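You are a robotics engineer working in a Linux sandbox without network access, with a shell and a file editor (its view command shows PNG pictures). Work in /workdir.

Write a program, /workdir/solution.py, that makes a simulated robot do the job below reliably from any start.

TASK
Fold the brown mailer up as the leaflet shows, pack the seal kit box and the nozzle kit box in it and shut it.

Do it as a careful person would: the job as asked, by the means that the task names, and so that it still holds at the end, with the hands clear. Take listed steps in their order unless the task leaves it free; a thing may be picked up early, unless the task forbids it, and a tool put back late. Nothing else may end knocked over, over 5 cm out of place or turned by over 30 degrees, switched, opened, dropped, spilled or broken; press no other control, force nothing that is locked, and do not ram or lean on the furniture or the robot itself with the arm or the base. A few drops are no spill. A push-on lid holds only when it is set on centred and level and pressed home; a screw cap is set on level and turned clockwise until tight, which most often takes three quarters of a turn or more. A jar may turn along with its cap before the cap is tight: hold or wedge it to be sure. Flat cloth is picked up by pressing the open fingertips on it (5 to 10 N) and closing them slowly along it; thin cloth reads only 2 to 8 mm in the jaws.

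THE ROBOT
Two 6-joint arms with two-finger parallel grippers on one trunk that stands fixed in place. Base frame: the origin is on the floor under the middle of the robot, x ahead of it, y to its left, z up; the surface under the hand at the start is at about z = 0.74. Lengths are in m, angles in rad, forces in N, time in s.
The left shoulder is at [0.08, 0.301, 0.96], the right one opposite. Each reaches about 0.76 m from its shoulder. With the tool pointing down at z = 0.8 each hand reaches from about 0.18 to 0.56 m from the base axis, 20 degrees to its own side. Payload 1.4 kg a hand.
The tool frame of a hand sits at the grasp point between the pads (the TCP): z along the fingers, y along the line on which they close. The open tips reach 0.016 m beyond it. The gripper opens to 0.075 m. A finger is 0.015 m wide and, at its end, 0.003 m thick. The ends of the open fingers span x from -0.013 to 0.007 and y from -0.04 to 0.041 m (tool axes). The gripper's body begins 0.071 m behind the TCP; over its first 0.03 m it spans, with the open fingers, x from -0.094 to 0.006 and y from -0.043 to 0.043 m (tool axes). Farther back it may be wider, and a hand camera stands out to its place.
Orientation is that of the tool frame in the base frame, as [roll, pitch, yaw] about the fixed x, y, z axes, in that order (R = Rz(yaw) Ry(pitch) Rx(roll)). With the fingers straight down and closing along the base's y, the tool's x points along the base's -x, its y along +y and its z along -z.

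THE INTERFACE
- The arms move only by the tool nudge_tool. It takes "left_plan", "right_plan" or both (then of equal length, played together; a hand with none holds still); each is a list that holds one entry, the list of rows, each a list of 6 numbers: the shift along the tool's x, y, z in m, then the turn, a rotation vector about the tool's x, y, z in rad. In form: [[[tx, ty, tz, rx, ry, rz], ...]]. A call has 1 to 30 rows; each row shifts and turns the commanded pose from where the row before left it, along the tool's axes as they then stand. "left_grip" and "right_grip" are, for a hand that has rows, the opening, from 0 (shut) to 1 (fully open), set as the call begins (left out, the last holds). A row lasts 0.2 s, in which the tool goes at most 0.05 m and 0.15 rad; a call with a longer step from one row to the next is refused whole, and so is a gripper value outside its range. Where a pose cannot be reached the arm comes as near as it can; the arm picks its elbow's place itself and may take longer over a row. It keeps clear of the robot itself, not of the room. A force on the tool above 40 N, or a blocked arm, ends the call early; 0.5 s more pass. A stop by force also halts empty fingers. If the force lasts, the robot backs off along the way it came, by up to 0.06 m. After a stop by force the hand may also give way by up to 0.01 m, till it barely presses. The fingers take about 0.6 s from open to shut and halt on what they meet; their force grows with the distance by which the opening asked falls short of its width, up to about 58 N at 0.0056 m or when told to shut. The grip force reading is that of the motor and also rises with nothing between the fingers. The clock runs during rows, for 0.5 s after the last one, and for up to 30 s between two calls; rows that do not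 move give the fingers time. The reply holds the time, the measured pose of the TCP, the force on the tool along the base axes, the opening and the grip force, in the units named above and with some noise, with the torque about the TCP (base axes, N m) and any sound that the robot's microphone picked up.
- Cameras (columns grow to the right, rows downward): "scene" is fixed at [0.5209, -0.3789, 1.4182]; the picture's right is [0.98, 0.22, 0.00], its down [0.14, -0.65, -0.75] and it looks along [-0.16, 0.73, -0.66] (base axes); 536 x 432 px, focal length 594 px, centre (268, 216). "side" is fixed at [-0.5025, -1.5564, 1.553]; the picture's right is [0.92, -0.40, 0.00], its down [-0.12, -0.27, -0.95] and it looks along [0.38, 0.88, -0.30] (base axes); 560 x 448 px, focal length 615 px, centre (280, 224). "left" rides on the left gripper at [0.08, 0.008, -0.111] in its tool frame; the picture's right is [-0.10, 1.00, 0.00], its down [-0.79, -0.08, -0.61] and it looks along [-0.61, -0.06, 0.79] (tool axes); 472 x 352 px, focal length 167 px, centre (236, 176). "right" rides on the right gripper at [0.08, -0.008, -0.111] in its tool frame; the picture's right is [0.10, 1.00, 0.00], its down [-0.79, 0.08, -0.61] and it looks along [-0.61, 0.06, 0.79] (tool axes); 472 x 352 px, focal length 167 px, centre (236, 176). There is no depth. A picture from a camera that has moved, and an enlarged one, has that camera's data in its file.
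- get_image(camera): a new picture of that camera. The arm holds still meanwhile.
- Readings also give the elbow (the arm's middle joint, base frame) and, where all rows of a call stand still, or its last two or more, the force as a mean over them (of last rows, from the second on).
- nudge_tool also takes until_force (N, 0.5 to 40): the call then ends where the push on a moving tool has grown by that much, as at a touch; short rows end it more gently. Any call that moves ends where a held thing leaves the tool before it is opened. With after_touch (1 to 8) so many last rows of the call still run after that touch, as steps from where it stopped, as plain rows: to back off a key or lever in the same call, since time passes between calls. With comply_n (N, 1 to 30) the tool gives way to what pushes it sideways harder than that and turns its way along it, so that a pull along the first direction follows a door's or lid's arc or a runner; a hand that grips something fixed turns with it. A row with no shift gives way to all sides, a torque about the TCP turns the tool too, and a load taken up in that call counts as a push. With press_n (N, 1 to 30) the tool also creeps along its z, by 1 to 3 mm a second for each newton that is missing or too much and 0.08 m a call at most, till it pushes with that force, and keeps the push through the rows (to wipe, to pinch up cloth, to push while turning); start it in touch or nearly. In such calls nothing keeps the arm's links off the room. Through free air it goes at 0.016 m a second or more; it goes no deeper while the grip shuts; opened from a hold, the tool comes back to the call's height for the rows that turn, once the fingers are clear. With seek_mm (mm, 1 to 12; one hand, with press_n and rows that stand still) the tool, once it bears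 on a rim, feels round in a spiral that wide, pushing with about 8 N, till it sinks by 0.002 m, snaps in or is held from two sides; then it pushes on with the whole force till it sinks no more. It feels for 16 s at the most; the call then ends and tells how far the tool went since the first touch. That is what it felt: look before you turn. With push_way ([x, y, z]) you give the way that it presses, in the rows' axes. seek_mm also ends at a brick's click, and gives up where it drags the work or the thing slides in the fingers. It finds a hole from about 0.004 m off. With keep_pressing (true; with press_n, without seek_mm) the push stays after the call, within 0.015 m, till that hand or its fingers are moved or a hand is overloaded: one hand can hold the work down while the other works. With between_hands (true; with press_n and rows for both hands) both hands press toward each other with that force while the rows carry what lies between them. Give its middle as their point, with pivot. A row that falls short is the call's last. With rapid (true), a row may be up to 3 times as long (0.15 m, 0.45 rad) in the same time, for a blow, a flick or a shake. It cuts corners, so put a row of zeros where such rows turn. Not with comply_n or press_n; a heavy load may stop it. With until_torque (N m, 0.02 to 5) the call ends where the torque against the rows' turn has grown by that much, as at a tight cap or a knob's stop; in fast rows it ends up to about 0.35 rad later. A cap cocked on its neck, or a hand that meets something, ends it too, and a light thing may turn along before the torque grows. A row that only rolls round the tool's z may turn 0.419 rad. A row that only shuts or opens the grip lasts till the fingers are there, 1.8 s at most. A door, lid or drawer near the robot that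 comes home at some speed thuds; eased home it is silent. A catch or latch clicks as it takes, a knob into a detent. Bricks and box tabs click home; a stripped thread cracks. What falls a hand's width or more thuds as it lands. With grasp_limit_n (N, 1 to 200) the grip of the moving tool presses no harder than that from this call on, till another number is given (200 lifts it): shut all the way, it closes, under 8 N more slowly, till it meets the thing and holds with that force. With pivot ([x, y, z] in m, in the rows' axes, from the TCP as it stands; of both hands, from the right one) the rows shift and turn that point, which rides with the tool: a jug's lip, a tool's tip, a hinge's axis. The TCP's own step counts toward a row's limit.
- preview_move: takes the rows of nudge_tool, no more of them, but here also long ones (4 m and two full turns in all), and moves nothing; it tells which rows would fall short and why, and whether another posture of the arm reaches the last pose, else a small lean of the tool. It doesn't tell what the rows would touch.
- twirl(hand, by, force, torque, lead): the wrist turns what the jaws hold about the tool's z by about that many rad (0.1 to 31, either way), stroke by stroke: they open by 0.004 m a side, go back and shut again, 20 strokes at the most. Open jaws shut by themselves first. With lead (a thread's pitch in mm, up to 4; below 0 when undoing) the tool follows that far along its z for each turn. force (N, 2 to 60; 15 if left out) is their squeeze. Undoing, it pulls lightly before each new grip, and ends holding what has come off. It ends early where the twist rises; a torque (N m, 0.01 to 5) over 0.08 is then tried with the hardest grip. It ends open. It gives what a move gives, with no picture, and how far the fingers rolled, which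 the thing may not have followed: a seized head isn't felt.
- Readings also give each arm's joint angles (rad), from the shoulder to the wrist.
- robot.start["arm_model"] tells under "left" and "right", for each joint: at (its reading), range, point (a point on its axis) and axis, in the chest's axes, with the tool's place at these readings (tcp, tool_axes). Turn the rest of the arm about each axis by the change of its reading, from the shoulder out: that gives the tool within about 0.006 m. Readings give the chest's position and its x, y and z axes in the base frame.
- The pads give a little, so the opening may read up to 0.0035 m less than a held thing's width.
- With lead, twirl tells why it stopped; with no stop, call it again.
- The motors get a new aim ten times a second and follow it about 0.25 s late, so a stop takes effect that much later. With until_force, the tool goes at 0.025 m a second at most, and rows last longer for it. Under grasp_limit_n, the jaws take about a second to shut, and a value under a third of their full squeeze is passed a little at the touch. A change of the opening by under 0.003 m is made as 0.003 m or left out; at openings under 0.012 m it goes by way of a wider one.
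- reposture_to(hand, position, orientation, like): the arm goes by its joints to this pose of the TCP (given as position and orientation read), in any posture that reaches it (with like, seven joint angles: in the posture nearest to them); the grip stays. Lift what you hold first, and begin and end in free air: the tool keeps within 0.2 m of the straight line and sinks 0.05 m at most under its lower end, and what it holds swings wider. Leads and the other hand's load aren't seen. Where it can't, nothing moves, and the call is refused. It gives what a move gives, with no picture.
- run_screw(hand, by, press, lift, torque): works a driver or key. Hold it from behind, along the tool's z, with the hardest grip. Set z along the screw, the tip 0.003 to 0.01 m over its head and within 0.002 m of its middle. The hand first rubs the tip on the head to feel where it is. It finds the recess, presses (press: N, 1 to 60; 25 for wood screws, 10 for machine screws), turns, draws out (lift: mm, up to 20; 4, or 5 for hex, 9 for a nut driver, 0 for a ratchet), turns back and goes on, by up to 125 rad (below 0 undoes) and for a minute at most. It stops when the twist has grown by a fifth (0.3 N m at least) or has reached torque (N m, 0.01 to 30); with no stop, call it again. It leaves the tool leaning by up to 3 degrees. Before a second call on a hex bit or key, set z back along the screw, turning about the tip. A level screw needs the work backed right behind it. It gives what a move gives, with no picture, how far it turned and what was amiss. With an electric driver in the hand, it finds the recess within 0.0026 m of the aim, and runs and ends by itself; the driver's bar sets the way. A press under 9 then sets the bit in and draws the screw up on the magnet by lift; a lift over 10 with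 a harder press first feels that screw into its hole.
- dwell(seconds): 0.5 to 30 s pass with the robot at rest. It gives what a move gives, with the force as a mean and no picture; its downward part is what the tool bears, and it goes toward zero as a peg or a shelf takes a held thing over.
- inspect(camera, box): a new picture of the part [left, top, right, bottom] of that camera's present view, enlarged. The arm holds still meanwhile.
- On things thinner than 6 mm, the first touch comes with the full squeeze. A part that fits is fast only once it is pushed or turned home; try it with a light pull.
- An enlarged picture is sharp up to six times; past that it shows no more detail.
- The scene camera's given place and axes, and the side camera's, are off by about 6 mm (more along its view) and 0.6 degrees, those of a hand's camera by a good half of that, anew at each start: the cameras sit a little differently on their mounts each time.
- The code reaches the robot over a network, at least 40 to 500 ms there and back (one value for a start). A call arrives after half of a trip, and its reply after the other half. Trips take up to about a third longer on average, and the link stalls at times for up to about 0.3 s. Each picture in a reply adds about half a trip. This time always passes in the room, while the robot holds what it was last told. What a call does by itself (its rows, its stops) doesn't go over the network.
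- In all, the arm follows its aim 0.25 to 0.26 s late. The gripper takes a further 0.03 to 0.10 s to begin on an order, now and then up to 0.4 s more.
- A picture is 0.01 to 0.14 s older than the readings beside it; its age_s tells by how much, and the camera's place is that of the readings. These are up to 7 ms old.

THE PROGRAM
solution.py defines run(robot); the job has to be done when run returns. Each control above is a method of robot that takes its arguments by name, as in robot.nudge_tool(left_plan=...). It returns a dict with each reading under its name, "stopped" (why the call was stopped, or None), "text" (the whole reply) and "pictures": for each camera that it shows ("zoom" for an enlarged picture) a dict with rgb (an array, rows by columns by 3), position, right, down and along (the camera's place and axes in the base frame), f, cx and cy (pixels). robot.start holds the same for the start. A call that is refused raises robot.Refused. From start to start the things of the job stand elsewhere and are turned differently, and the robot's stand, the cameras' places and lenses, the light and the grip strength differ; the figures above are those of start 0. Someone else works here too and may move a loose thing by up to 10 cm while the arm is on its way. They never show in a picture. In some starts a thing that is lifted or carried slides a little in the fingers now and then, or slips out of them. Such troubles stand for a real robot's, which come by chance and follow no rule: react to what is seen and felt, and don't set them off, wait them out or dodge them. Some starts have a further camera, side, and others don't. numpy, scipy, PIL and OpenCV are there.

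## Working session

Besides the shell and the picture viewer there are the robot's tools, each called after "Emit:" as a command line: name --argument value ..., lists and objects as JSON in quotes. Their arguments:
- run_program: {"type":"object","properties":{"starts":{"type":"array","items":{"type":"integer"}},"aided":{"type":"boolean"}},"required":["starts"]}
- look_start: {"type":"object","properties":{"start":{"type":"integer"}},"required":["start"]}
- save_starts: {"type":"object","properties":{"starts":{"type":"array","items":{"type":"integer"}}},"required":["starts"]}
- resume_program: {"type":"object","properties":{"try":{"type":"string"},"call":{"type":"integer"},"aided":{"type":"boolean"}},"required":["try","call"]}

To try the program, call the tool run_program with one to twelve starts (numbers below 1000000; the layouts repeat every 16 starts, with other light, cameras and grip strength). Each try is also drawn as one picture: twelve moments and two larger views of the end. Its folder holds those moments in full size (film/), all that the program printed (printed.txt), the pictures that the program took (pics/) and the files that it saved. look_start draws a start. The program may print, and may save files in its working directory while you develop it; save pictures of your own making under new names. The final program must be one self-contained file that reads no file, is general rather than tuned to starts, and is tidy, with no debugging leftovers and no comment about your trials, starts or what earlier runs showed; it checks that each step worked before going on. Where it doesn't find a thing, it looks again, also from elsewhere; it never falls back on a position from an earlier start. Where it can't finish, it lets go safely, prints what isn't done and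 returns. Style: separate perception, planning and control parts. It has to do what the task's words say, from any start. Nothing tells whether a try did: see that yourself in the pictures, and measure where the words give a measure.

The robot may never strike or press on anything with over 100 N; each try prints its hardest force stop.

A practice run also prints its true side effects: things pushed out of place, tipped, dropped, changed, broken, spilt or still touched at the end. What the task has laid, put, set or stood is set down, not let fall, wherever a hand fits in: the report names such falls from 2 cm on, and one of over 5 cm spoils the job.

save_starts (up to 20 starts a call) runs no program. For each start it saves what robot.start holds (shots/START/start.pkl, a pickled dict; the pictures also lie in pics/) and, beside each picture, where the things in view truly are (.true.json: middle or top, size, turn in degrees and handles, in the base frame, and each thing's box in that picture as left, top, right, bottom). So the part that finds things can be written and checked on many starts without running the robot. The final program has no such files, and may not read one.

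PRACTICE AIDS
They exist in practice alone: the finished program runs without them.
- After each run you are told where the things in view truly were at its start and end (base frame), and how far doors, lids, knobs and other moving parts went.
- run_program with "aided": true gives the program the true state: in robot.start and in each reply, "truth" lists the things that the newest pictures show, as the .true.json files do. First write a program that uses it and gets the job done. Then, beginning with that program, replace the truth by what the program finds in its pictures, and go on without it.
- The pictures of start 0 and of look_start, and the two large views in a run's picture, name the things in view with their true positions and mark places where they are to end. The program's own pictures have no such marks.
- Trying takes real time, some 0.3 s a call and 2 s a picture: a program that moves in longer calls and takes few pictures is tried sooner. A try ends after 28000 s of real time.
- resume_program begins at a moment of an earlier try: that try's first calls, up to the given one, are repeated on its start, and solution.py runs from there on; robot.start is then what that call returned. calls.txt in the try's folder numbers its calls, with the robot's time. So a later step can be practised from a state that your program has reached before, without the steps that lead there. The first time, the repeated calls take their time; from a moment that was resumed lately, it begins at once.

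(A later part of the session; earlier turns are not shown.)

```bash
cd /workdir; cat p/h_control.py p/i_hands.py
```

```text
# ======================================================================================
# Control
# ======================================================================================

@dataclass
class Way:
    """A true pose for a hand in the base frame, with the force that its point `at` is to exert there and a moment (N mm)."""
    tool: np.ndarray
    force: np.ndarray = field(default_factory=lambda: np.zeros(3))
    at: np.ndarray = field(default_factory=lambda: np.zeros(3))
    moment: np.ndarray = field(default_factory=lambda: np.zeros(3))

    def toward(self, other, t):
        return Way(blend(self.tool, other.tool, t), self.force + t * (other.force - self.force),
                   self.at + t * (other.at - self.at), self.moment + t * (other.moment - self.moment))


class Arms:
    """Moves the hands along true poses and keeps the newest readings."""
    MOST_LEAD = (95, 18)    # a command farther ahead of the hand than this counts as a blocked arm

    def __init__(self, robot):
        self.robot, self.reading, self.clicks = robot, robot.start, 0
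        self.models = {hand: ArmModel(hand, inverse(self.read(hand)) @ picture_pose(robot.start["pictures"][hand]))
                       for hand in HANDS}
        self.aim = {hand: self.read(hand) for hand in HANDS}
        self.last = {hand: Way(self.tool(hand)) for hand in HANDS}
        self.grips = {hand: self.opening(hand) for hand in HANDS}

    def call(self, name, **arguments):
        try:
            reply = getattr(self.robot, name)(**arguments)
        except self.robot.Refused as reason:
            raise Trouble(f"{name} was refused: {reason}") from None
        self.clicks += sum("click" in line for line in reply["text"].splitlines() if line.startswith("heard"))
        if "left_position" in reply:
            self.reading = reply
        return reply

    def read(self, hand):
        axes = Rotation.from_euler("xyz", self.reading[hand + "_orientation"]).as_matrix()
        return pose(np.multiply(self.reading[hand + "_position"], 1000), axes) @ pose(TCP_TO_TIP * Z)

    def joints(self, hand):
        return solve(hand, self.read(hand))

    def tool(self, hand):
        return self.models[hand].tool(self.joints(hand))

    def settle(self, hand):
        """Works out anew where the hand was last sent, after its model has changed."""
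        self.last[hand] = Way(self.models[hand].tool(solve(hand, self.aim[hand])))

    def opening(self, hand):
        return self.reading[hand + "_gripper_width"] * 1000

    def points(self, hand):
        """Points on the hand where it is, and on the arm both there and where it is told to go."""
        here, told = (arm_points(arm_parts(hand, solve(hand, tool), self.opening(hand))) for tool in (self.tool(hand), self.aim[hand]))
        return here[0], np.vstack([here[1], told[1]])

    def wait(self, seconds):
        self.call("dwell", seconds=seconds)

    def move(self, ways, step=8, swing=7, rest=0, openings=None, **options):
        """Leads each hand through its list of ways, by `step` mm and `swing` degrees a row at the most."""
        rows = {hand: [] for hand in ways}
        for number in range(max(map(len, ways.values()))):
            goals = {hand: path[min(number, len(path) - 1)] for hand, path in ways.items()}
            count = 1 + int(max(max(*np.divide(apart(self.last[hand].tool, goal.tool), (step, swing)),
                                    np.linalg.norm(goal.force - self.last[hand].force) / 5) for hand, goal in goals.items()))
            for hand, goal in goals.items():
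                rows[hand] += [self.last[hand].toward(goal, (k + 1) / count) for k in range(count)]
                self.last[hand] = goal
        rows = {hand: path + path[-1:] * rest for hand, path in rows.items()}
        grips = {hand + "_grip": float(np.clip(width / FULL_OPENING, 0, 1)) for hand, width in (openings or {}).items()}
        self.grips.update(openings or {})
        done, total, stops = 0, max(map(len, rows.values())), 0
        while done < total:
            plans = {hand + "_plan": [[self.row(hand, way) for way in path[done:done + 30]]] for hand, path in rows.items()}
            reply = self.call("nudge_tool", **plans, **(grips if done == 0 else {}), **options)
            for hand in HANDS:
                if reply["stopped"] or f"{hand} hand out of reach" in reply["text"]:
                    self.aim[hand] = self.read(hand)
            short = max(map(float, re.findall(r"short by ([0-9.]+) m", reply["text"])), default=0)
            if not reply["stopped"] and short > .012:
                self.last = {hand: Way(self.tool(hand)) for hand in HANDS}
                raise Trouble("an arm could not follow its way")
            if not reply["stopped"]:
                done += 30
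            elif "left the tool" in reply["stopped"] and stops < 3:
                done, total, stops = done + int(re.search(r"row (\d+)", reply["stopped"])[1]) - 1, total + 1, stops + 1
                rows = {hand: (rows.get(hand, []) + [self.last[hand]] * total)[:total] for hand in HANDS}
            else:
                self.last = {hand: Way(self.tool(hand)) for hand in HANDS}
                raise Trouble(f"a move ended early: {reply['stopped']}")

    def row(self, hand, way):
        """The next row of a plan: the step of the commanded TCP toward this way."""
        to_tcp = pose(-TCP_TO_TIP * Z)
        q = self.models[hand].command(way.tool)
        lead = give(hand, q, way.force, way.at, way.moment)
        lead /= max(1, *np.divide(apart(forward(hand, q), forward(hand, q + lead)), self.MOST_LEAD))
        goal = forward(hand, np.clip(q + lead, JOINT_LOW + (.02, .02, .3, .02, .02, .02), JOINT_HIGH - .02))
        change = inverse(self.aim[hand] @ to_tcp) @ goal @ to_tcp
        shift, swing = place_of(change), to_rotvec(change)
        shift, swing = shift * 49 / max(np.linalg.norm(shift), 49), swing * .149 / max(np.linalg.norm(swing), .149)
        self.aim[hand] = self.aim[hand] @ to_tcp @ pose(shift, from_rotvec(swing)) @ inverse(to_tcp)
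        return [*(shift / 1000).tolist(), *swing.tolist()]

    def grip(self, hand, opening, force=200, rest=3):
        self.move({hand: [self.last[hand]]}, rest=rest, openings={hand: opening}, grasp_limit_n=force)

    def travel(self, hand, goal, opening, scene, load=None):
        """Takes a hand through free air to a pose. Its opening changes on the way, unless it carries a load."""
        def router(width):
            return Router(hand, width, scene, self.points(OTHER[hand]), load)

        def withdraw(width):
            corners = router(width).way_out(solve(hand, self.last[hand].tool))
            if len(corners) > 1:
                self.move({hand: [Way(forward(hand, q)) for q in corners[1:]]}, step=12)

        q = solve(hand, self.last[hand].tool)
        if joint_margin(q) < .06:
            self.move({hand: [Way(forward(hand, np.clip(q, JOINT_LOW + (.07, .07, .6, .07, .07, .07), JOINT_HIGH - .07)))]})
        withdraw(self.opening(hand))
        if not load and abs(opening - self.opening(hand)) > 3:
            withdraw(max(opening, self.opening(hand)))
            self.grip(hand, opening, rest=2)
        through, arrive = router(opening).route(solve(hand, self.last[hand].tool), solve(hand, goal))
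        self.move({hand: thin_out(list(through), 25, 7)}, step=25)
        if len(arrive) > 1:
            self.move({hand: [Way(tool) for tool in arrive[1:]]}, step=10)


def thin_out(tools, step, swing):
    """Ways through just as many of the poses as keep them within a row of each other."""
    kept = [tools[0]]
    for before, tool in zip(tools, tools[1:]):
        if max(np.divide(apart(kept[-1], tool), (step, swing))) >= 1 and kept[-1] is not before:
            kept.append(before)
    return [Way(tool) for tool in kept + [tools[-1]]]


def picture_pose(picture):
    u, _, v = np.linalg.svd(np.c_[picture["right"], picture["down"], picture["along"]])
    return pose(np.multiply(picture["position"], 1000), u @ v)


class Eyes:
    """Takes pictures, and knows where the cameras truly are."""

    def __init__(self, arms):
        self.arms, self.lenses = arms, arms.robot.start["pictures"]
        self.scene_camera = picture_pose(self.lenses["scene"])

    def camera(self, name):
        return self.arms.models[name].camera(self.arms.joints(name)) if name in HANDS else self.scene_camera

    def view(self, name, points=None, spread=None):
        """A camera's picture, enlarged round these points if they fill little of it."""
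        lens, box = self.lenses[name], None
        if points is not None:
            size, local = vec(*lens["rgb"].shape[1::-1]), apply(inverse(self.camera(name)), points)
            pixels = np.clip((lens["cx"], lens["cy"]) + lens["f"] * local[:, :2] / np.maximum(local[:, 2:], 1), 0, size)
            half = size * max((np.ptp(pixels, axis=0) / size).max() / 2 + 30 * lens["f"] / np.abs(local[:, 2]).mean() / size[1], .09)
            if half[0] < .42 * size[0]:
                middle = np.clip((pixels.min(0) + pixels.max(0)) / 2, half, size - half)
                box = np.rint(np.r_[middle - half, middle + half]).astype(int).tolist()
        if box:
            picture = self.arms.call("inspect", camera=name, box=box)["pictures"]["zoom"]
        else:
            picture = self.arms.call("get_image", camera=name)["pictures"][name]
        return View(picture, self.camera(name), spread or ((1, .2) if name in HANDS else (.3, .02)))


class Hands:
    """Makes the strokes that have been planned. Each begins with the hand at its first station."""
    SETTING_TIME = 10       # a crease that is held bent for so long springs back less

    def __init__(self, arms, eyes, scene):
        self.arms, self.eyes, self.scene = arms, eyes, scene
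        self.lookouts = {}

    def router(self, hand, avoid=None):
        other = self.arms.points(OTHER[hand])
        return Router(hand, FULL_OPENING, self.scene, [np.vstack(both) for both in zip(other, avoid)] if avoid else other)

    def park(self, hand, avoid=None):
        """Takes a hand out of the way, to where its camera sees the mailer. `avoid` is where the other arm is to go."""
        arms, router = self.arms, self.router(hand, avoid)
        place, tool = self.lookouts.get(hand, (None, None))
        if place is None or carry_length(place, self.scene.mailer) > 45 or router.clearance(solve(hand, tool[None]))[0] < 20:
            tool = lookout(hand, arms.models[hand].mount, router, self.scene.points(), place_of(self.eyes.scene_camera))
            self.lookouts[hand] = self.scene.mailer, tool
        if max(apart(arms.last[hand].tool, tool)) > 3:
            arms.travel(hand, tool, arms.opening(hand), self.scene)

    def clear_for(self, hand, strokes):
        """Parks the other hand clear of a stroke, and of the card as the stroke moves it."""
        on_hand, on_arm = swept_points(strokes, hand, self.scene.mailer)
        card = np.vstack([card_points(state)[::12] for state in strokes.states])
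        self.park(OTHER[hand], (np.vstack([on_hand[::3], apply(self.scene.mailer, card)]), on_arm[::3]))

    def approach(self, hand, strokes):
        self.arms.travel(hand, self.scene.mailer @ strokes.tools[0, 0], strokes.openings[0, 0], self.scene)

    @staticmethod
    def poised(hold, tool):
        """Where a holding hand comes from and goes back to."""
        return pose(10 * Z) @ tool if "at" in hold.notes else tool @ pose(-40 * Z)

    def approach_hold(self, hand, hold):
        self.arms.travel(hand, self.poised(hold, self.scene.mailer @ hold.tools[0, 0]), hold.openings[0, 0], self.scene)

    def hold(self, hand, hold, press):
        """Presses the card down with the fingertips, or takes it by the front wall."""
        arms, tool = self.arms, self.scene.mailer @ hold.tools[0, 0]
        if "at" in hold.notes:
            arms.move({hand: [Way(tool, at=hold.notes["at"][0]), Way(tool, -press * Z, hold.notes["at"][0])]}, step=5)
        else:
            arms.move({hand: [Way(tool)]})
            self.pinch(hand, "the front wall")
            arms.move({hand: [Way(tool, -8 * Z)]})

    def release(self, hand, hold):
        arms, tool = self.arms, self.scene.mailer @ hold.tools[0, 0]
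        arms.move({hand: [Way(tool)]}, rest=1)
        if "at" not in hold.notes:
            arms.grip(hand, hold.openings[0, 0])
        arms.move({hand: [Way(self.poised(hold, tool))]})

    def pinch(self, hand, what, force=40):
        self.arms.grip(hand, 0, force, rest=5)
        if self.arms.opening(hand) < .8:
            raise Trouble(f"{what} is not in the {hand} hand")

    def let_go(self):
        """Stops pressing and holding, wherever the hands are."""
        arms = self.arms
        arms.move({hand: [Way(arms.tool(hand))] for hand in HANDS}, rest=2)
        for hand in HANDS:
            if arms.grips[hand] < arms.opening(hand) - .8:
                arms.grip(hand, min(arms.opening(hand) + 18, FULL_OPENING))

    def roll(self, roll, choice, squeeze=9, press=22):
        arms, mailer, hand, notes = self.arms, self.scene.mailer, choice.hand, choice.notes

        def way(lean, opening, height=0.0, force=press, pull=0.0):
            tool, pin = roll.tool(notes, lean, opening, height)
            return Way(mailer @ tool, -force * Z - pull * mailer[:3, :3] @ PANELS[roll.flap].out, pin)

        arms.move({hand: [way(-3.5, FULL_OPENING, 12, 0)]})
        for _ in range(5):
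            flat = roll.rest < 8
            leans = (-3.5, 0, 3, 6, 10, 18, 26, 34) if flat else np.linspace(0, roll.lean, 7)
            arms.move({hand: [way(leans[0], FULL_OPENING, force=0), way(leans[0], FULL_OPENING)]}, step=5)
            ways = [way(lean, roll.opening(lean, roll.carried(lean)) - 3, pull=3) for lean in leans]
            arms.move({hand: ways[:1]}, rest=5, openings={hand: 48 if flat else 0}, grasp_limit_n=squeeze)
            w0 = arms.opening(hand)  #D
            arms.move({hand: ways[1:]}, swing=2.5 if flat else 4.5, rest=1)
            self.note(f'rest {roll.rest:.0f} w0 {w0:.1f} w {arms.opening(hand):.1f}')  #D
            bend = roll.carried(leans[-1]) if arms.opening(hand) > 50 or not flat else 0
            if bend - leans[-1] > 40:
                arms.move({hand: [way(roll.lean, BOARD)]}, step=10, rest=2, grasp_limit_n=2 * squeeze)
                bend = roll.END if arms.opening(hand) < 20 else bend
            if bend >= roll.END:
                arms.wait(self.SETTING_TIME)
            arms.move({hand: [way(leans[-1] * .9, FULL_OPENING, 0, press / 2)]}, step=15, rest=1, openings={hand: FULL_OPENING},
                      grasp_limit_n=200)
            arms.move({hand: [way(leans[-1] * .6, FULL_OPENING, 0, 4), way(leans[-1] * .3, FULL_OPENING, 6, 0)]})
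            if bend >= roll.END:
                return
            if not bend:
                break
            roll = roll.raised(max(roll.rest, .85 * sprung_back(bend)))
        raise Trouble(f"the {roll.flap} flap did not come up")

    def hoist(self, hoist, choice):
        arms, mailer, hand, notes = self.arms, self.scene.mailer, choice.hand, choice.notes
        ways = [Way(mailer @ hoist.tool(notes, station), mailer[:3, :3] @ hoist.force(station), (TUCK_END - TUCK_Y - hoist.DEPTH) * Z)
                for station in hoist.stations(notes["lean"])]
        arms.move({hand: ways[:1]})
        self.pinch(hand, "the tuck flap", 200)
        arms.move({hand: ways[1:hoist.FARTHEST + 1]}, step=10, swing=5, rest=2)
        self.note('farthest')  #D
        arms.wait(self.SETTING_TIME)
        arms.move({hand: ways[hoist.FARTHEST + 1:]}, step=10, swing=5, rest=1)
        self.leave(choice)

    def leave(self, choice):
        """Opens the hand and takes it to the last station."""
        self.arms.grip(choice.hand, choice.stroke.openings[0, -1])
        self.arms.move({choice.hand: [Way(self.scene.mailer @ choice.stroke.tools[0, -1])]})

    def sweep(self, sweep, choice):
        arms, mailer, hand, notes = self.arms, self.scene.mailer, choice.hand, choice.notes

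        def way(angle, gap=0.0):
            return Way(mailer @ sweep.tool(notes, angle, gap), mailer[:3, :3] @ sweep.force(notes, angle))

        arms.move({hand: [way(angle) for angle in np.linspace(sweep.angles[sweep.flap], sweep.END + sweep.BEYOND, 13)]}, step=5)
        if sweep.PRESS:
            down = unit(mailer[:3, :3] @ sweep.normal(sweep.END) - 3 * Z)
            arms.move({hand: [Way(way(sweep.END + 8).tool, sweep.PRESS * down)]}, rest=4)
            arms.move({hand: [Way(way(sweep.END).tool, .6 * sweep.PRESS * down)]})
        arms.wait(self.SETTING_TIME)
        self.note('held')  #D
        back = np.linspace(sweep.END, sprung_back(sweep.END), 4)
        arms.move({hand: [Way(way(angle).tool) for angle in back] + [Way(way(back[-1], 8).tool)]}, step=5)

    def lead(self, lead, choice):
        arms, hand, (_, grip, *way, upright, _) = self.arms, choice.hand, self.scene.mailer @ choice.stroke.tools[0]
        arms.move({hand: [Way(grip)]})
        self.pinch(hand, "the front wall")
        for part in np.array_split(way, 2):
            arms.move({hand: [Way(tool) for tool in part]}, step=10, swing=4, rest=3)
            self.note('part')  #D
        arms.move({hand: [Way(upright, -3 * Z)]}, swing=4, rest=3)
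        arms.move({hand: [Way(upright)]})
        self.leave(choice)
        self.scene.mailer = self.scene.mailer @ lead.places[-1]

    def stand(self, _, choice):
        arms, hand, (_, grip, half, upright, _) = self.arms, choice.hand, self.scene.mailer @ choice.stroke.tools[0]
        arms.move({hand: [Way(grip)]})
        self.pinch(hand, "the ear")
        arms.move({hand: [Way(tool, -4 * Z) for tool in (grip, half, upright)]}, swing=4, rest=5)
        self.note('upright')  #D
        arms.move({hand: [Way(upright)]})
        self.leave(choice)

    def wrap(self, wrap, choice):
        arms, mailer, hand, notes = self.arms, self.scene.mailer, choice.hand, choice.notes
        arms.clicks = 0
        arms.move({hand: [Way(mailer @ choice.stroke.tools[0, 1])]})
        for station in wrap.stations():
            tool, opening = wrap.tool(notes, station)
            arms.move({hand: [Way(mailer @ tool, mailer[:3, :3] @ wrap.force(station))]}, step=9, rest=int(station[1] > 140),
                      openings={hand: opening}, grasp_limit_n=200)
            if station[1] in (55, 120, 160): self.note(str(station[1]))  #D
        arms.grip(hand, 0, 25)
        self.note('pinched')  #D
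        self.scene.angles.update(wrap.state(wrap.stations()[-1]))

    def lock(self, wrap, choice):
        """With the side wall still pinched, rolls the hand inward until the tab clicks into its slot."""
        arms, mailer, hand = self.arms, self.scene.mailer, choice.hand
        self.park(OTHER[hand])
        pinch = inverse(mailer) @ arms.tool(hand)
        for angle, moment in ((0, 0), (3, 800), (6, 1400), (9, 1600), (12, 1700), (15, 1800), (18, 1900)):
            if not arms.clicks:
                twist = -SIDES[wrap.side] * moment * mailer[:3, 1]
                arms.move({hand: [Way(mailer @ wrap.rolled(pinch, angle), -10 * Z, moment=twist)]}, swing=2, rest=2)
        self.note(f'clicks {arms.clicks}')  #D
        arms.move({hand: [Way(arms.tool(hand))]}, rest=2, openings={hand: arms.opening(hand) + 14}, grasp_limit_n=200)
        arms.move({hand: [Way(arms.last[hand].tool @ pose(-85 * Z))]})

    def press(self, _, choice, force=16):
        """Presses the fingertips down at the second station and leads them through the rest."""
        above, *way = self.scene.mailer @ choice.stroke.tools[0]
        arms, hand, at = self.arms, choice.hand, choice.notes["at"]
        arms.move({hand: [Way(way[0], at=at), Way(way[0], -force * Z, at)]}, step=5, rest=5)
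        self.note('pressed')  #D
        arms.move({hand: [Way(way[0]), Way(above)]})

    def drag(self, drag, choice, force=7):
        arms, hand, at, (_, *way, away) = self.arms, choice.hand, choice.notes["at"], self.scene.mailer @ choice.stroke.tools[0]
        shift = place_of(way[-1] - way[0])
        arms.move({hand: [Way(way[0], at=at), Way(way[0], -force * Z, at)]}, step=5, rest=2)
        self.note('pressed')  #D
        arms.move({hand: [Way(tool, force * (.4 * unit(shift) - Z), at) for tool in way]}, step=8, rest=2)
        self.note('dragged')  #D
        arms.move({hand: [Way(way[-1]), Way(away)]})
        drag.kit.place = pose(shift) @ drag.kit.place

    def tuck(self, tuck, choice):
        arms, mailer, hand, sag = self.arms, self.scene.mailer, choice.hand, 0.0
        for station in tuck.stations():
            tool, opening, at = tuck.tool(choice.notes, station)
            force = -station[4] * (Z + .25 * (20 < station[0] < 80) * mailer[:3, 1])
            arms.move({hand: [Way(pose(sag * Z) @ mailer @ tool, force, at)]}, step=7, swing=5, rest=1, openings={hand: opening}, grasp_limit_n=200)
            sag = np.clip(sag + .5 * (apply(mailer @ tool, at) - apply(arms.tool(hand), at))[2], -6, 6)
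            self.note(str(np.round(station[:2])))  #D
        arms.move({hand: [Way(mailer @ tool, -12 * Z, at)]})
        arms.wait(self.SETTING_TIME)
        arms.move({hand: [Way(mailer @ tool), Way(mailer @ choice.stroke.tools[0, -1])]})

    def pack(self, pack, choice):
        arms, hand, kit = self.arms, choice.hand, pack.kit
        _, grasp, over, placed, _, _ = self.scene.mailer @ choice.stroke.tools[0]
        arms.move({hand: [Way(grasp)]}, rest=1)
        arms.grip(hand, 0, 20, rest=6)
        self.note('grasped')  #D
        if abs(arms.opening(hand) - kit.size[1]) > 6:
            raise Trouble(f"the {kit.name} is not in the hand")
        arms.move({hand: [Way(pose(30 * Z) @ grasp)]}, rest=3)
        arms.travel(hand, over, kit.size[1], self.scene.without(kit), (Solid([kit.corners], 8, 2, 30), inverse(grasp) @ kit.place))
        self.note('over')  #D
        arms.move({hand: [Way(pose(20 * Z) @ placed), Way(placed, -2 * Z)]}, step=6, rest=2)
        self.note('placed')  #D
        arms.move({hand: [Way(placed)]}, rest=3, openings={hand: choice.stroke.openings[0, 4]})
        arms.move({hand: [Way(pose(20 * Z) @ placed), Way(over)]})
        kit.place = placed @ inverse(grasp) @ kit.place
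        self.scene.kits.remove(kit)

    def make(self, step, choice, check):
        """Makes a step. `check` is given the first hand to arrive, just before it touches anything."""
        hand, other = choice.hand, OTHER[choice.hand]
        strokes = {Roll: self.roll, Hoist: self.hoist, Sweep: self.sweep, Lead: self.lead, Stand: self.stand, Wrap: self.wrap,
                   Seat: self.press, Drag: self.drag, Pack: self.pack, Tuck: self.tuck}
        if choice.hold:
            self.clear_for(other, choice.hold)
            self.approach_hold(other, choice.hold)
            check(other)
            self.hold(other, choice.hold, 14 if isinstance(step, Ear) else 18)
            self.approach(hand, choice.stroke)
        else:
            self.clear_for(hand, choice.stroke)
            self.approach(hand, choice.stroke)
            check(hand)
        next(stroke for kind, stroke in strokes.items() if isinstance(step, kind))(step, choice)
        if choice.hold:
            self.release(other, choice.hold)
        if isinstance(step, Wrap):
            self.lock(step, choice)
        self.scene.angles.update(step.outcome())
```

```bash
cd /workdir; cat p/j_job.py dev/harness.py dev/all.py dev/f1.py b.py dry.py lg.sh sh.py w/lib2.py
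```

```text
# ======================================================================================
# The job
# ======================================================================================

def stages(kits):
    """The steps in their order, in groups that can be made without moving the mailer."""
    seal, nozzle = kits
    ears = [Ear(name + " ear") for name in ("left back", "right back", "right front", "left front")]
    return [[Roll("front", WALL_HEIGHT, (-60, -40, 40, 60), 52)],
            [Roll("tuck", TUCK_END - TUCK_Y, (-35, 0, 35), 50), Hoist(), Crease("front"), Crease("back")],
            ears + [Rock("left"), Rock("right"), Stand(), Wrap("left"), Seat("left"), Wrap("right"), Seat("right")],
            [Drag(seal)], [Pack(seal, 0)], [Drag(nozzle)], [Pack(nozzle, seal.size[2])],
            [Wing("left wing"), Wing("right wing")], [Tuck()]]


class Job:
    ATTEMPTS = 4

    def __init__(self, robot):
        self.arms = Arms(robot)
        self.eyes, self.kits = Eyes(self.arms), kit_boxes()
        self.scene = Scene(None, dict.fromkeys(CREASES, 0.0), None)
        self.hands = Hands(self.arms, self.eyes, self.scene)

    def sight(self, hand):
        """Looks at the flat blank to learn where a hand truly is."""
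        model = self.arms.models[hand]
        view = self.eyes.view(hand, self.scene.points(), (15, 4) if len(model.sightings) < 3 else (8, 1.5))
        found = locate_camera(view, self.scene.mailer)
        if not found: log('  sight', hand, found, locate_camera.fit.count, locate_camera.fit.agreement)  #D
        if found:
            model.sightings.append((self.arms.joints(hand), view.camera))
            self.residuals = model.fit()
            self.arms.settle(hand)
        return [view] if found else []

    def survey(self):
        """Finds the flat blank, calibrates the cameras and the arms on it, and maps the table."""
        arms, eyes, scene = self.arms, self.eyes, self.scene
        views = {name: eyes.view(name, None, (15, 4) if name in HANDS else (10, 1.5)) for name in ("scene",) + HANDS}
        blank, score = find_blank([views["scene"]])
        if score < .6:
            blank, score = find_blank(views.values())
        located = [name for name, view in views.items() if locate_camera(view, blank)]
        if not located:
            raise Trouble("the flat mailer is not in sight")
        eyes.scene_camera = views["scene"].camera
        for hand in set(located) & set(HANDS):
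            arms.models[hand].sightings = [(arms.joints(hand), views[hand].camera)]
            arms.models[hand].fit()
            arms.settle(hand)
        rough = Ground.around(bare_table(views.values(), blank, Ground.CELL))
        under_arms = np.any([Ground.within(np.vstack(arms.points(hand)), 40) for hand in HANDS], 0)
        scene.mailer, scene.bare = blank, Ground(np.clip(rough.heights, 35, np.where(under_arms, 110, 300)), rough.table)
        views = []
        for hand in HANDS:
            self.hands.park(OTHER[hand])
            for tool in survey_poses(hand, arms.models[hand].mount, self.hands.router(hand), blank, 7):
                arms.travel(hand, tool, FULL_OPENING, scene)
                views += self.sight(hand)
            self.hands.park(hand)
            views += self.sight(hand)
            log('residuals', self.residuals)  #D
        close = eyes.view("scene", scene.points(), (10, 1.5))
        locate_camera(close, blank)
        log('scene', locate_camera.fit.count, np.round(apart(close.camera, eyes.scene_camera), 2))  #D
        eyes.scene_camera = close.camera
        views.append(eyes.view("scene"))
        change = frame_error(arms.models)
        eyes.scene_camera, scene.mailer = change @ eyes.scene_camera, change @ blank
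        for view in views:
            view.camera = change @ view.camera
        for hand, model in arms.models.items():
            model.sightings = [(q, change @ camera) for q, camera in model.sightings]
            model.fit()
            arms.settle(hand)
        bare = bare_table(views, scene.mailer, Ground.CELL)
        for kit in self.kits:
            place, score = find_kit(kit, views)
            kit.place, share = fit_kit(kit, [eyes.view(name, apply(place, kit.corners * 1.3)) for name in ("scene",)], place)
            log(kit.name, score, share, xyw(kit.place))  #D
            bare |= Ground.within(kit.outline, 12)
        scene.bare, scene.kits = Ground.around(bare), list(self.kits)

    def look(self, step, made):
        """Finds how the mailer lies and how far its creases are bent."""
        for hand in sorted(HANDS, key=lambda hand: -self.arms.tool(hand)[2, 3]):
            self.hands.park(hand)
        self.see(step, made)

    def check(self, hand):
        pass

    def attempt(self, step, choice):
        """Makes a step and looks at what came of it. Tells whether it went as planned."""
        log('STEP', step.name, choice.hand, f'{choice.cost:.1f}', {k: np.round(v, 1) for k, v in choice.notes.items() if np.ndim(v) < 2})  #D
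        try:
            self.hands.make(step, choice, self.check)
            made = True
        except Trouble as trouble:
            print(f"{step.name}: {trouble}")
            log('TROUBLE', trouble); self.hands.note('trouble')  #D
            self.hands.let_go()
            made = False
        self.look(step, made)
        return made

    def move_mailer(self, goal):
        """Slides the mailer to a place, with a new grip as often as it takes."""
        scene = self.scene
        if goal is not scene.mailer: log('MOVE', xyw(scene.mailer), xyw(goal))  #D
        for _ in range(8):
            way = find_slide(scene, goal) if carry_length(scene.mailer, goal) > 14 else None
            if way is None:
                return
            leads = (Lead(inverse(scene.mailer) @ way[:count], angles=dict(scene.angles)) for count in (15, 12, 9, 6, 4))
            lead, choice = next(((lead, choice) for lead in leads if (choice := lead.choose(scene)) and choice.cost < 4), (None, None))
            if not lead:
                raise Trouble("no arm can move the mailer")
            self.attempt(lead, choice)

    def make_room(self, steps, stay):
        """Moves the mailer to where as many as possible of these steps can be made."""
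        steps = in_turn(steps, dict(self.scene.angles))
        for count in sorted({len(steps), (len(steps) + 1) // 2, 1}, reverse=True):
            place = find_place(steps[:count], self.scene, stay)
            if place is not None:
                return self.move_mailer(place)
        raise Trouble("there is no room for it")

    def work(self, stage):
        scene, placed = self.scene, self.scene.angles["front"] < 45
        for number, step in enumerate(stage):
            made = step.SHOWS
            for attempt in itertools.count():
                if made and step.done(scene):
                    break
                if attempt == self.ATTEMPTS:
                    raise Trouble(f"{step.name} did not work")
                choice = placed and (step := replace(step, angles=dict(scene.angles))).choose(scene)
                if not choice:
                    self.make_room(stage[number:], stay=not placed)
                    choice, placed = (step := replace(step, angles=dict(scene.angles))).choose(scene), True
                if choice:
                    made = self.attempt(step, choice) or step.SHOWS
            self.passed(step)  #D


# ---------------- development harness ----------------
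import pickle,base64,zlib,time,traceback
np.set_printoptions(precision=1,suppress=True,linewidth=200,legacy='1.25')
LOG=open('log.txt','w')
def log(*a): print(*[round(float(x),2) if isinstance(x,(float,np.floating)) else x for x in a],file=LOG,flush=True)
TNAME={'front wall':'front','back wall':'back','lid':'lid','tuck flap':'tuck'}
for _s in SIDES: TNAME.update({f'{_s} front ear':f'{_s} front ear',f'{_s} back ear':f'{_s} back ear',f'{_s} outer wall':f'{_s} outer',f'{_s} wall top':f'{_s} top',f'{_s} inner wall':f'{_s} inner',f'{_s} lid wing':f'{_s} wing'})
def short(n): return ''.join(w[0] for w in n.split()) if ' ' in n else n
def xyw(M): return np.r_[place_of(M)[:2],yaw_of(M)]
class Dev:
    T=np.eye(4); n=0; k=0; things={}; tilt=0; cams={}; truth=[]; aided=False; watch=(); step=None; passed=0; looks=0; angles={}; dry=False; t0=time.time(); use_truth=True; stop=99
_call=Arms.call
def call(self,name,**kw):
    r=_call(self,name,**kw); Dev.n+=1
    if r['pictures'] if 'pictures' in r else False: Dev.truth=Dev.truth+r.get('truth',[])
    extra=[l for l in r['text'].split('\n') if not l.startswith(('time','left_','right_','chest','stops so')) and 'joints allow' not in l]
    if extra and name in('nudge_tool','dwell'): log('   !',Dev.n,' | '.join(extra)[:200])
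    return r
Arms.call=call
def absorb(truth,scene):
    pts=[];M=None
    for t in truth:
        n=t['name']
        if n=='brown mailer': M=t
        elif n[13:] in TNAME:
            p=TNAME[n[13:]]; scene.angles[p]=t['now']
            if p in('front','back','left outer','right outer','left top','right top','lid','tuck'): pts.append((p,np.array(t['pivot'])*1000))
        elif 'mailer' not in n and 'centre' in t: Dev.things[n if 'kit' in n else n+str(np.round(t['centre'][:2],2))]=t
    if M is None: return
    P=panel_poses(scene.angles); Dev.tilt=M['tilt']
    A=np.array([[0,0,0]]+[apply(P[p],PANELS[p].pivot) for p,_ in pts]); B=np.array([np.array(M['centre'])*1000]+[b for _,b in pts])
    x=least_squares(lambda x:np.r_[(apply(on_table(*x),A)-B)[:,:2].ravel(),wrap(x[2]-M['yaw'])],[*B[0,:2],M['yaw']],loss='soft_l1').x
    scene.mailer=Dev.T@on_table(*x)
def true_kit(n):
    t=Dev.things[n]; return Dev.T@on_table(*np.array(t['centre'][:2])*1000,t['yaw'])
def true_scene(scene):
    s=Scene(scene.mailer,{**scene.angles,**Dev.angles},None); absorb(Dev.truth,s); return s
def changes(s,since):
    D=inverse(since.mailer)@s.mailer
    return f'dM={xyw(D)} '+(f'tilt={Dev.tilt} ' if Dev.tilt>1 else '')+' '.join(f'{short(k)}={v:.0f}' for k,v in s.angles.items() if abs(v-Dev.angles.get(k,0))>1.9)
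_view=Eyes.view
def view(self,name,points=None,spread=None):
    v=_view(self,name,points,spread); v.name=name; return v
Eyes.view=view
_init=View.__init__
def vinit(self,picture,*a): _init(self,picture,*a); self.picture={k:picture[k] for k in('rgb','f','cx','cy')}
View.__init__=vinit
def dump(views,**kw):
    pickle.dump(dict(views=[({**v.picture,'rgb':cv2.imencode('.png',v.picture['rgb'])[1]},v.camera,v.spread,v.name) for v in views],**kw),open(f'look{Dev.looks:02d}.pkl','wb')); Dev.looks+=1
def see(self,step,made):
    if Dev.dry: return
    Dev.truth=[]; sc=self.scene
    views=[self.eyes.view(n,sc.points()) for n in('scene',)+HANDS]
    s=true_scene(sc); kits={k.name:k.place for k in self.kits}
    dump(views,step=step.name,made=made,before=step.angles,outcome=step.outcome(),mailer=sc.mailer,angles=dict(sc.angles),true=(s.mailer,s.angles),kits=kits,true_kits={k.name:true_kit(k.name) for k in self.kits if k.name in Dev.things})
    log(f'   look{Dev.looks-1} [{Dev.n}] t={time.time()-Dev.t0:.0f}',changes(s,sc)); Dev.angles=dict(s.angles)
    sc.mailer,sc.angles=s.mailer,s.angles
    for k in self.kits:
        if k.name in Dev.things:
            e=xyw(inverse(k.place)@true_kit(k.name))
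            if np.abs(e[:2]).max()>3: log('   ',k.name,'off',e,Dev.things[k.name]['centre'])
            k.place=true_kit(k.name)
Job.see=see
def snap(self,lab,cams=('scene',),c=None,half=None):
    Dev.truth=[]; P=card_points(self.scene.angles); c=(P.min(0)+P.max(0))/2 if c is None else c; half=half or np.ptp(P,axis=0).max()*.6
    for cam in cams:
        if cam in HANDS: r=self.arms.call('get_image',camera=cam); im=r['pictures'][cam]['rgb']
        else:
            T,f,W,H=Dev.cams[cam]; d=apply(inverse(T)@self.scene.mailer,vec(*c)); u=vec(W,H)/2+f*d[:2]/d[2]; hw=f*half/d[2]
            r=self.arms.call('inspect',camera=cam,box=[int(max(0,u[0]-hw)),int(max(0,u[1]-hw*.8)),int(min(W,u[0]+hw)),int(min(H,u[1]+hw*.8))]); im=r['pictures']['zoom']['rgb']
        im=cv2.resize(im,(480,384),interpolation=cv2.INTER_AREA); cv2.putText(im,f'{Dev.n} {lab}',(4,18),0,.6,(255,255,0),2)
        cv2.imwrite(f's{Dev.k:03d}.png',im[...,::-1]); Dev.k+=1
def note(self,lab):
    if Dev.dry: return
    a=self.arms; Mi=inverse(self.scene.mailer); out=''
    if lab=='trouble' or any(w in Dev.step for w in Dev.watch):
        snap(self,lab,('side',) if 'side' in Dev.cams and Dev.side else ('scene',)); out=changes(true_scene(self.scene),self.scene) if Dev.aided else ''
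    log(f'   [{Dev.n}]',lab,*[f"{h[0].upper()} err{Mi[:3,:3]@place_of(a.tool(h)-a.last[h].tool)} w{a.opening(h):.1f}" for h in HANDS if max(apart(a.last[h].tool,self.lookouts[h][1]))>3],out)
Dev.side=True
Hands.note=note
_attempt=Job.attempt
def attempt(self,step,choice): Dev.step=step.name; return _attempt(self,step,choice)
Job.attempt=attempt
class Stop(Exception): pass
def passed(self,step):
    Dev.passed+=1; save(self,f'{Dev.passed:02d}')
    if Dev.passed>=Dev.stop: raise Stop()
Job.passed=passed
def save(self,name):
    a=self.arms; sc=self.scene
    pickle.dump(dict(dev={k:getattr(Dev,k) for k in('n','things','cams','T','passed','angles','aided','looks')},aim=a.aim,last={h:w.__dict__ for h,w in a.last.items()},models={h:m.__dict__ for h,m in a.models.items()},grips=a.grips,
        mailer=sc.mailer,angles=sc.angles,w={h:a.opening(h) for h in HANDS},ground=(sc.bare.heights.astype('f4'),sc.bare.table),
        kits=[(k.place,k in sc.kits) for k in self.kits],cam=self.eyes.scene_camera,lookouts=self.hands.lookouts,
        lenses={n:{**{k:p[k] for k in('f','cx','cy')},'rgb':p['rgb'].shape[:2]} for n,p in self.eyes.lenses.items()}),open(name+'.st','wb'))
    log('   saved',name,'call',Dev.n)
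def restore(robot,d):
    a=Arms.__new__(Arms); a.robot,a.reading,a.clicks,a.grips=robot,robot.start,0,d['grips']
    for k,v in d['dev'].items(): setattr(Dev,k,v)
    a.aim=d['aim']; a.last={h:Way(**w) for h,w in d['last'].items()}; a.models={}
    for h,m in d['models'].items(): a.models[h]=ArmModel(h,None); a.models[h].__dict__.update(m)
    j=Job.__new__(Job); j.arms=a; j.eyes=Eyes.__new__(Eyes); j.eyes.arms,j.eyes.scene_camera=a,d['cam']
    j.eyes.lenses={n:{**p,'rgb':np.zeros(p['rgb'],bool)} for n,p in d['lenses'].items()}
    j.kits=kit_boxes()
    for k,(p,_) in zip(j.kits,d['kits']): k.place=p
    j.scene=Scene(d['mailer'],d['angles'],Ground(*d['ground']),[k for k,(_,out) in zip(j.kits,d['kits']) if out])
    j.hands=Hands(a,j.eyes,j.scene); j.hands.lookouts=d['lookouts']
    if 'left_position' not in a.reading: a.wait(.5)
    return j
def setup(robot):
    if STATE: return restore(robot,pickle.loads(zlib.decompress(base64.b64decode(STATE))))
    j=Job(robot); t=time.time(); Dev.aided='truth' in robot.start
    Dev.cams={k:(picture_pose(p),p['f'],p['rgb'].shape[1],p['rgb'].shape[0]) for k,p in robot.start['pictures'].items() if k not in HANDS}
    j.survey(); log('survey took',time.time()-t,'sim',j.arms.reading['time'])
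    if Dev.aided:
        s=Scene(None,{},None); absorb(robot.start['truth'],s); first=s.mailer; absorb(Dev.truth[-60:],s); log('moved',xyw(s.mailer)-xyw(first))
        Dev.T=j.scene.mailer@inverse(s.mailer); log('frame',xyw(j.scene.mailer)-xyw(s.mailer))
        for k in j.kits:
            if k.name in Dev.things: e=xyw(inverse(true_kit(k.name))@k.place); log(k.name,'error',e[:2],wrap(e[2],180))
    save(j,'00')
    return j
def whole(j):
    skip=Dev.passed
    for stage in stages(j.kits):
        if skip<len(stage): j.work(stage[skip:])
        skip=max(skip-len(stage),0)
    log('FINISHED')
def run(robot):
    j=None
    try: j=setup(robot); main(j)
    except Stop: log('stopped')
    except Exception as e: log('ABORT',traceback.format_exc()[-900:] if not isinstance(e,Trouble) else e)
    log('took',time.time()-Dev.t0)
def main(j):
    Dev.watch=('drawing','packing'); whole(j)
def main(j): pass
#!/usr/bin/env python3
"""b.py EXP [state] : p/*.py + dev/harness.py + dev/EXP.py -> solution.py"""
import sys,pickle,base64,zlib,py_compile,glob,os
src=''.join(open(f).read() for f in sorted(glob.glob('/workdir/p/[a-z]_*.py')))
src+='STATE='+(repr(base64.b64encode(zlib.compress(open(sys.argv[2],'rb').read()))) if len(sys.argv)>2 else 'None')+'\n'
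open('/workdir/solution.py','w').write(src+open('/workdir/dev/harness.py').read()+open(f'/workdir/dev/{sys.argv[1]}.py').read()); py_compile.compile('/workdir/solution.py',doraise=True)
#!/usr/bin/env python3
"""dry.py STATE [stop]: kinematic dry run of the whole job from a saved state; the card does what is planned"""
import sys,pickle,os,glob
st=os.path.abspath(sys.argv[1]); out='/tmp/dry_'+st.split('/')[-2]; os.makedirs(out,exist_ok=True); os.chdir(out)
exec(compile(''.join(open(f).read() for f in sorted(glob.glob('/workdir/p/[a-z]_*.py')))+open('/workdir/dev/harness.py').read(),'all','exec'))
d=pickle.load(open(st,'rb'))
class Fake:
    class Refused(Exception): pass
    def __init__(s):
        s.c={h:d['aim'][h]@pose(-16*Z) for h in HANDS}; s.w={h:w/1000 for h,w in d['w'].items()}; s.start=s.rep()
    def rep(s):
        r={'stopped':None,'text':'time'}
        for h in HANDS: r.update({h+'_position':place_of(s.c[h])/1000,h+'_orientation':Rotation.from_matrix(s.c[h][:3,:3]).as_euler('xyz'),h+'_gripper_width':s.w[h]})
        return r
    def nudge_tool(s,**k):
        for h in HANDS:
            if h+'_grip' in k:
                s.w[h]=k[h+'_grip']*.075
                if k[h+'_grip']==0: s.w[h]=.045 if k.get('grasp_limit_n')==20 else .002 if k.get('grasp_limit_n')==40 or 'back wall' in Dev.step else 0
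                if abs(s.w[h]-.048)<1e-6: s.w[h]=.06
            for row in k.get(h+'_plan',[[]])[0]: s.c[h]=s.c[h]@pose(np.array(row[:3])*1000,from_rotvec(row[3:]))
        return s.rep()
    def __getattr__(s,n): return lambda **k: s.rep()
give=lambda *a:np.zeros(6)
def pinch(self,hand,what,force=40): self.arms.grip(hand,3)
Hands.pinch=pinch
Job.check=lambda *a:None
Dev.dry=True
j=restore(Fake(),d); Dev.stop=int(sys.argv[2]) if len(sys.argv)>2 else 99
try: whole(j)
except Stop: pass
except Trouble as e: log('ABORT',e)
except Exception: log('ABORT',traceback.format_exc()[-1200:])
log('calls',Dev.n,'took',time.time()-Dev.t0)
print(''.join(l for l in open('log.txt') if 'saved' not in l))
#!/bin/bash
# lg.sh RUNDIR [width]: the log, one line a step
grep -v "saved\|residuals" $1/log.txt | awk '/^ /{printf " |%s",$0; next}{printf "\n%s",$0}' | sed -E "s/ +/ /g; s/array\(//g; s/['\{\}\)]//g; s/\[ /[/g; s/ \]/]/g; s/\.([] ,])/\1/g" | cut -c1-${2:-420}; echo
#!/usr/bin/env python3
import sys,glob,cv2,numpy as np
d=sorted(glob.glob('/workdir/runs/*'))[-1]; print(d)
try: print(open(d+'/log.txt').read()[-9000:])
except Exception as e: print(e)
f=sorted(glob.glob(d+'/s[0-9]*.png')); n=int(sys.argv[1]) if len(sys.argv)>1 else 4
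if len(sys.argv)>2: f=eval('f['+sys.argv[2]+']')
if f:
    ims=[cv2.imread(x) for x in f]; ims+=[ims[0]*0]*(-len(ims)%n)
    im=np.vstack([np.hstack(ims[i:i+n]) for i in range(0,len(ims),n)]); k=min(1,1500/max(im.shape[:2]))
    cv2.imwrite('/workdir/w/a.png',cv2.resize((255*(im/255.)**.8).astype('u1'),None,fx=k,fy=k,interpolation=cv2.INTER_AREA))
import glob,pickle,sys,json,time
exec(compile(''.join(open(f).read() for f in sorted(glob.glob('/workdir/p/[a-z]_*.py'))),'p_all','exec'))
sys.path.insert(0,'/workdir/w'); import truth
np.set_printoptions(precision=2,suppress=True,linewidth=200,legacy='1.25')
def log(*a): print(*a)
def start(k): return pickle.load(open(f'/workdir/shots/{k}/start.pkl','rb'))
def true_pose(k,n='brown mailer'):
    t=truth.things(k%16).get(n) or truth.things(k%16+16)[n]; return on_table(t['centre'][0]*1000,t['centre'][1]*1000,t['yaw'])
def xyw(M): return np.r_[place_of(M)[:2],yaw_of(M)]
def montage(ims,n,name='a',size=1600,bgr=False):
    ims=[np.ascontiguousarray(i if bgr else i[...,::-1]).astype('u1') for i in ims]; h,w=ims[0].shape[:2]; ims=[cv2.resize(i,(w,h)) for i in ims]; ims+=[ims[0]*0]*(-len(ims)%n)
    im=np.vstack([np.hstack(ims[i:i+n]) for i in range(0,len(ims),n)]); k=min(1,size/max(im.shape[:2]))
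    cv2.imwrite(f'/workdir/w/{name}.png',cv2.resize(im,None,fx=k,fy=k,interpolation=cv2.INTER_AREA))
def short(n): return ''.join(w[0] for w in n.split()) if ' ' in n else n
def detail(st,which):
    for k in which:
        out=[]
        for n,state in enumerate(st.states):
            T=st.tools[k,n]; parts=finger_parts(T,st.openings[k,n])+[(PALM,T)]
            d=min((float(sol.distance(pl,card_points(state,[p]))),p,'fFP'[i]) for p in PANELS for i,(sol,pl) in enumerate(parts) if i==2 or p not in st.held+st.touched)
            out.append(f'{d[0]:.0f}{d[2]}:{short(d[1])}')
        print({n:np.round(v[k],1).tolist() for n,v in st.notes.items() if v.ndim<3},' | '.join(out))
def all_steps(K): return [Roll('front',63.1,(-60,-40,40,60),52),Roll('tuck',57,(-35,0,35),50),Hoist(),Crease('front'),Crease('back')]+[Ear(n+' ear') for n in('left back','right back','right front','left front')]+[Rock('left'),Rock('right'),Stand(),Wrap('left'),Seat('left'),Wrap('right'),Seat('right'),Pack(K[0],0),Pack(K[1],20),Wing('left wing'),Wing('right wing'),Tuck()]
```

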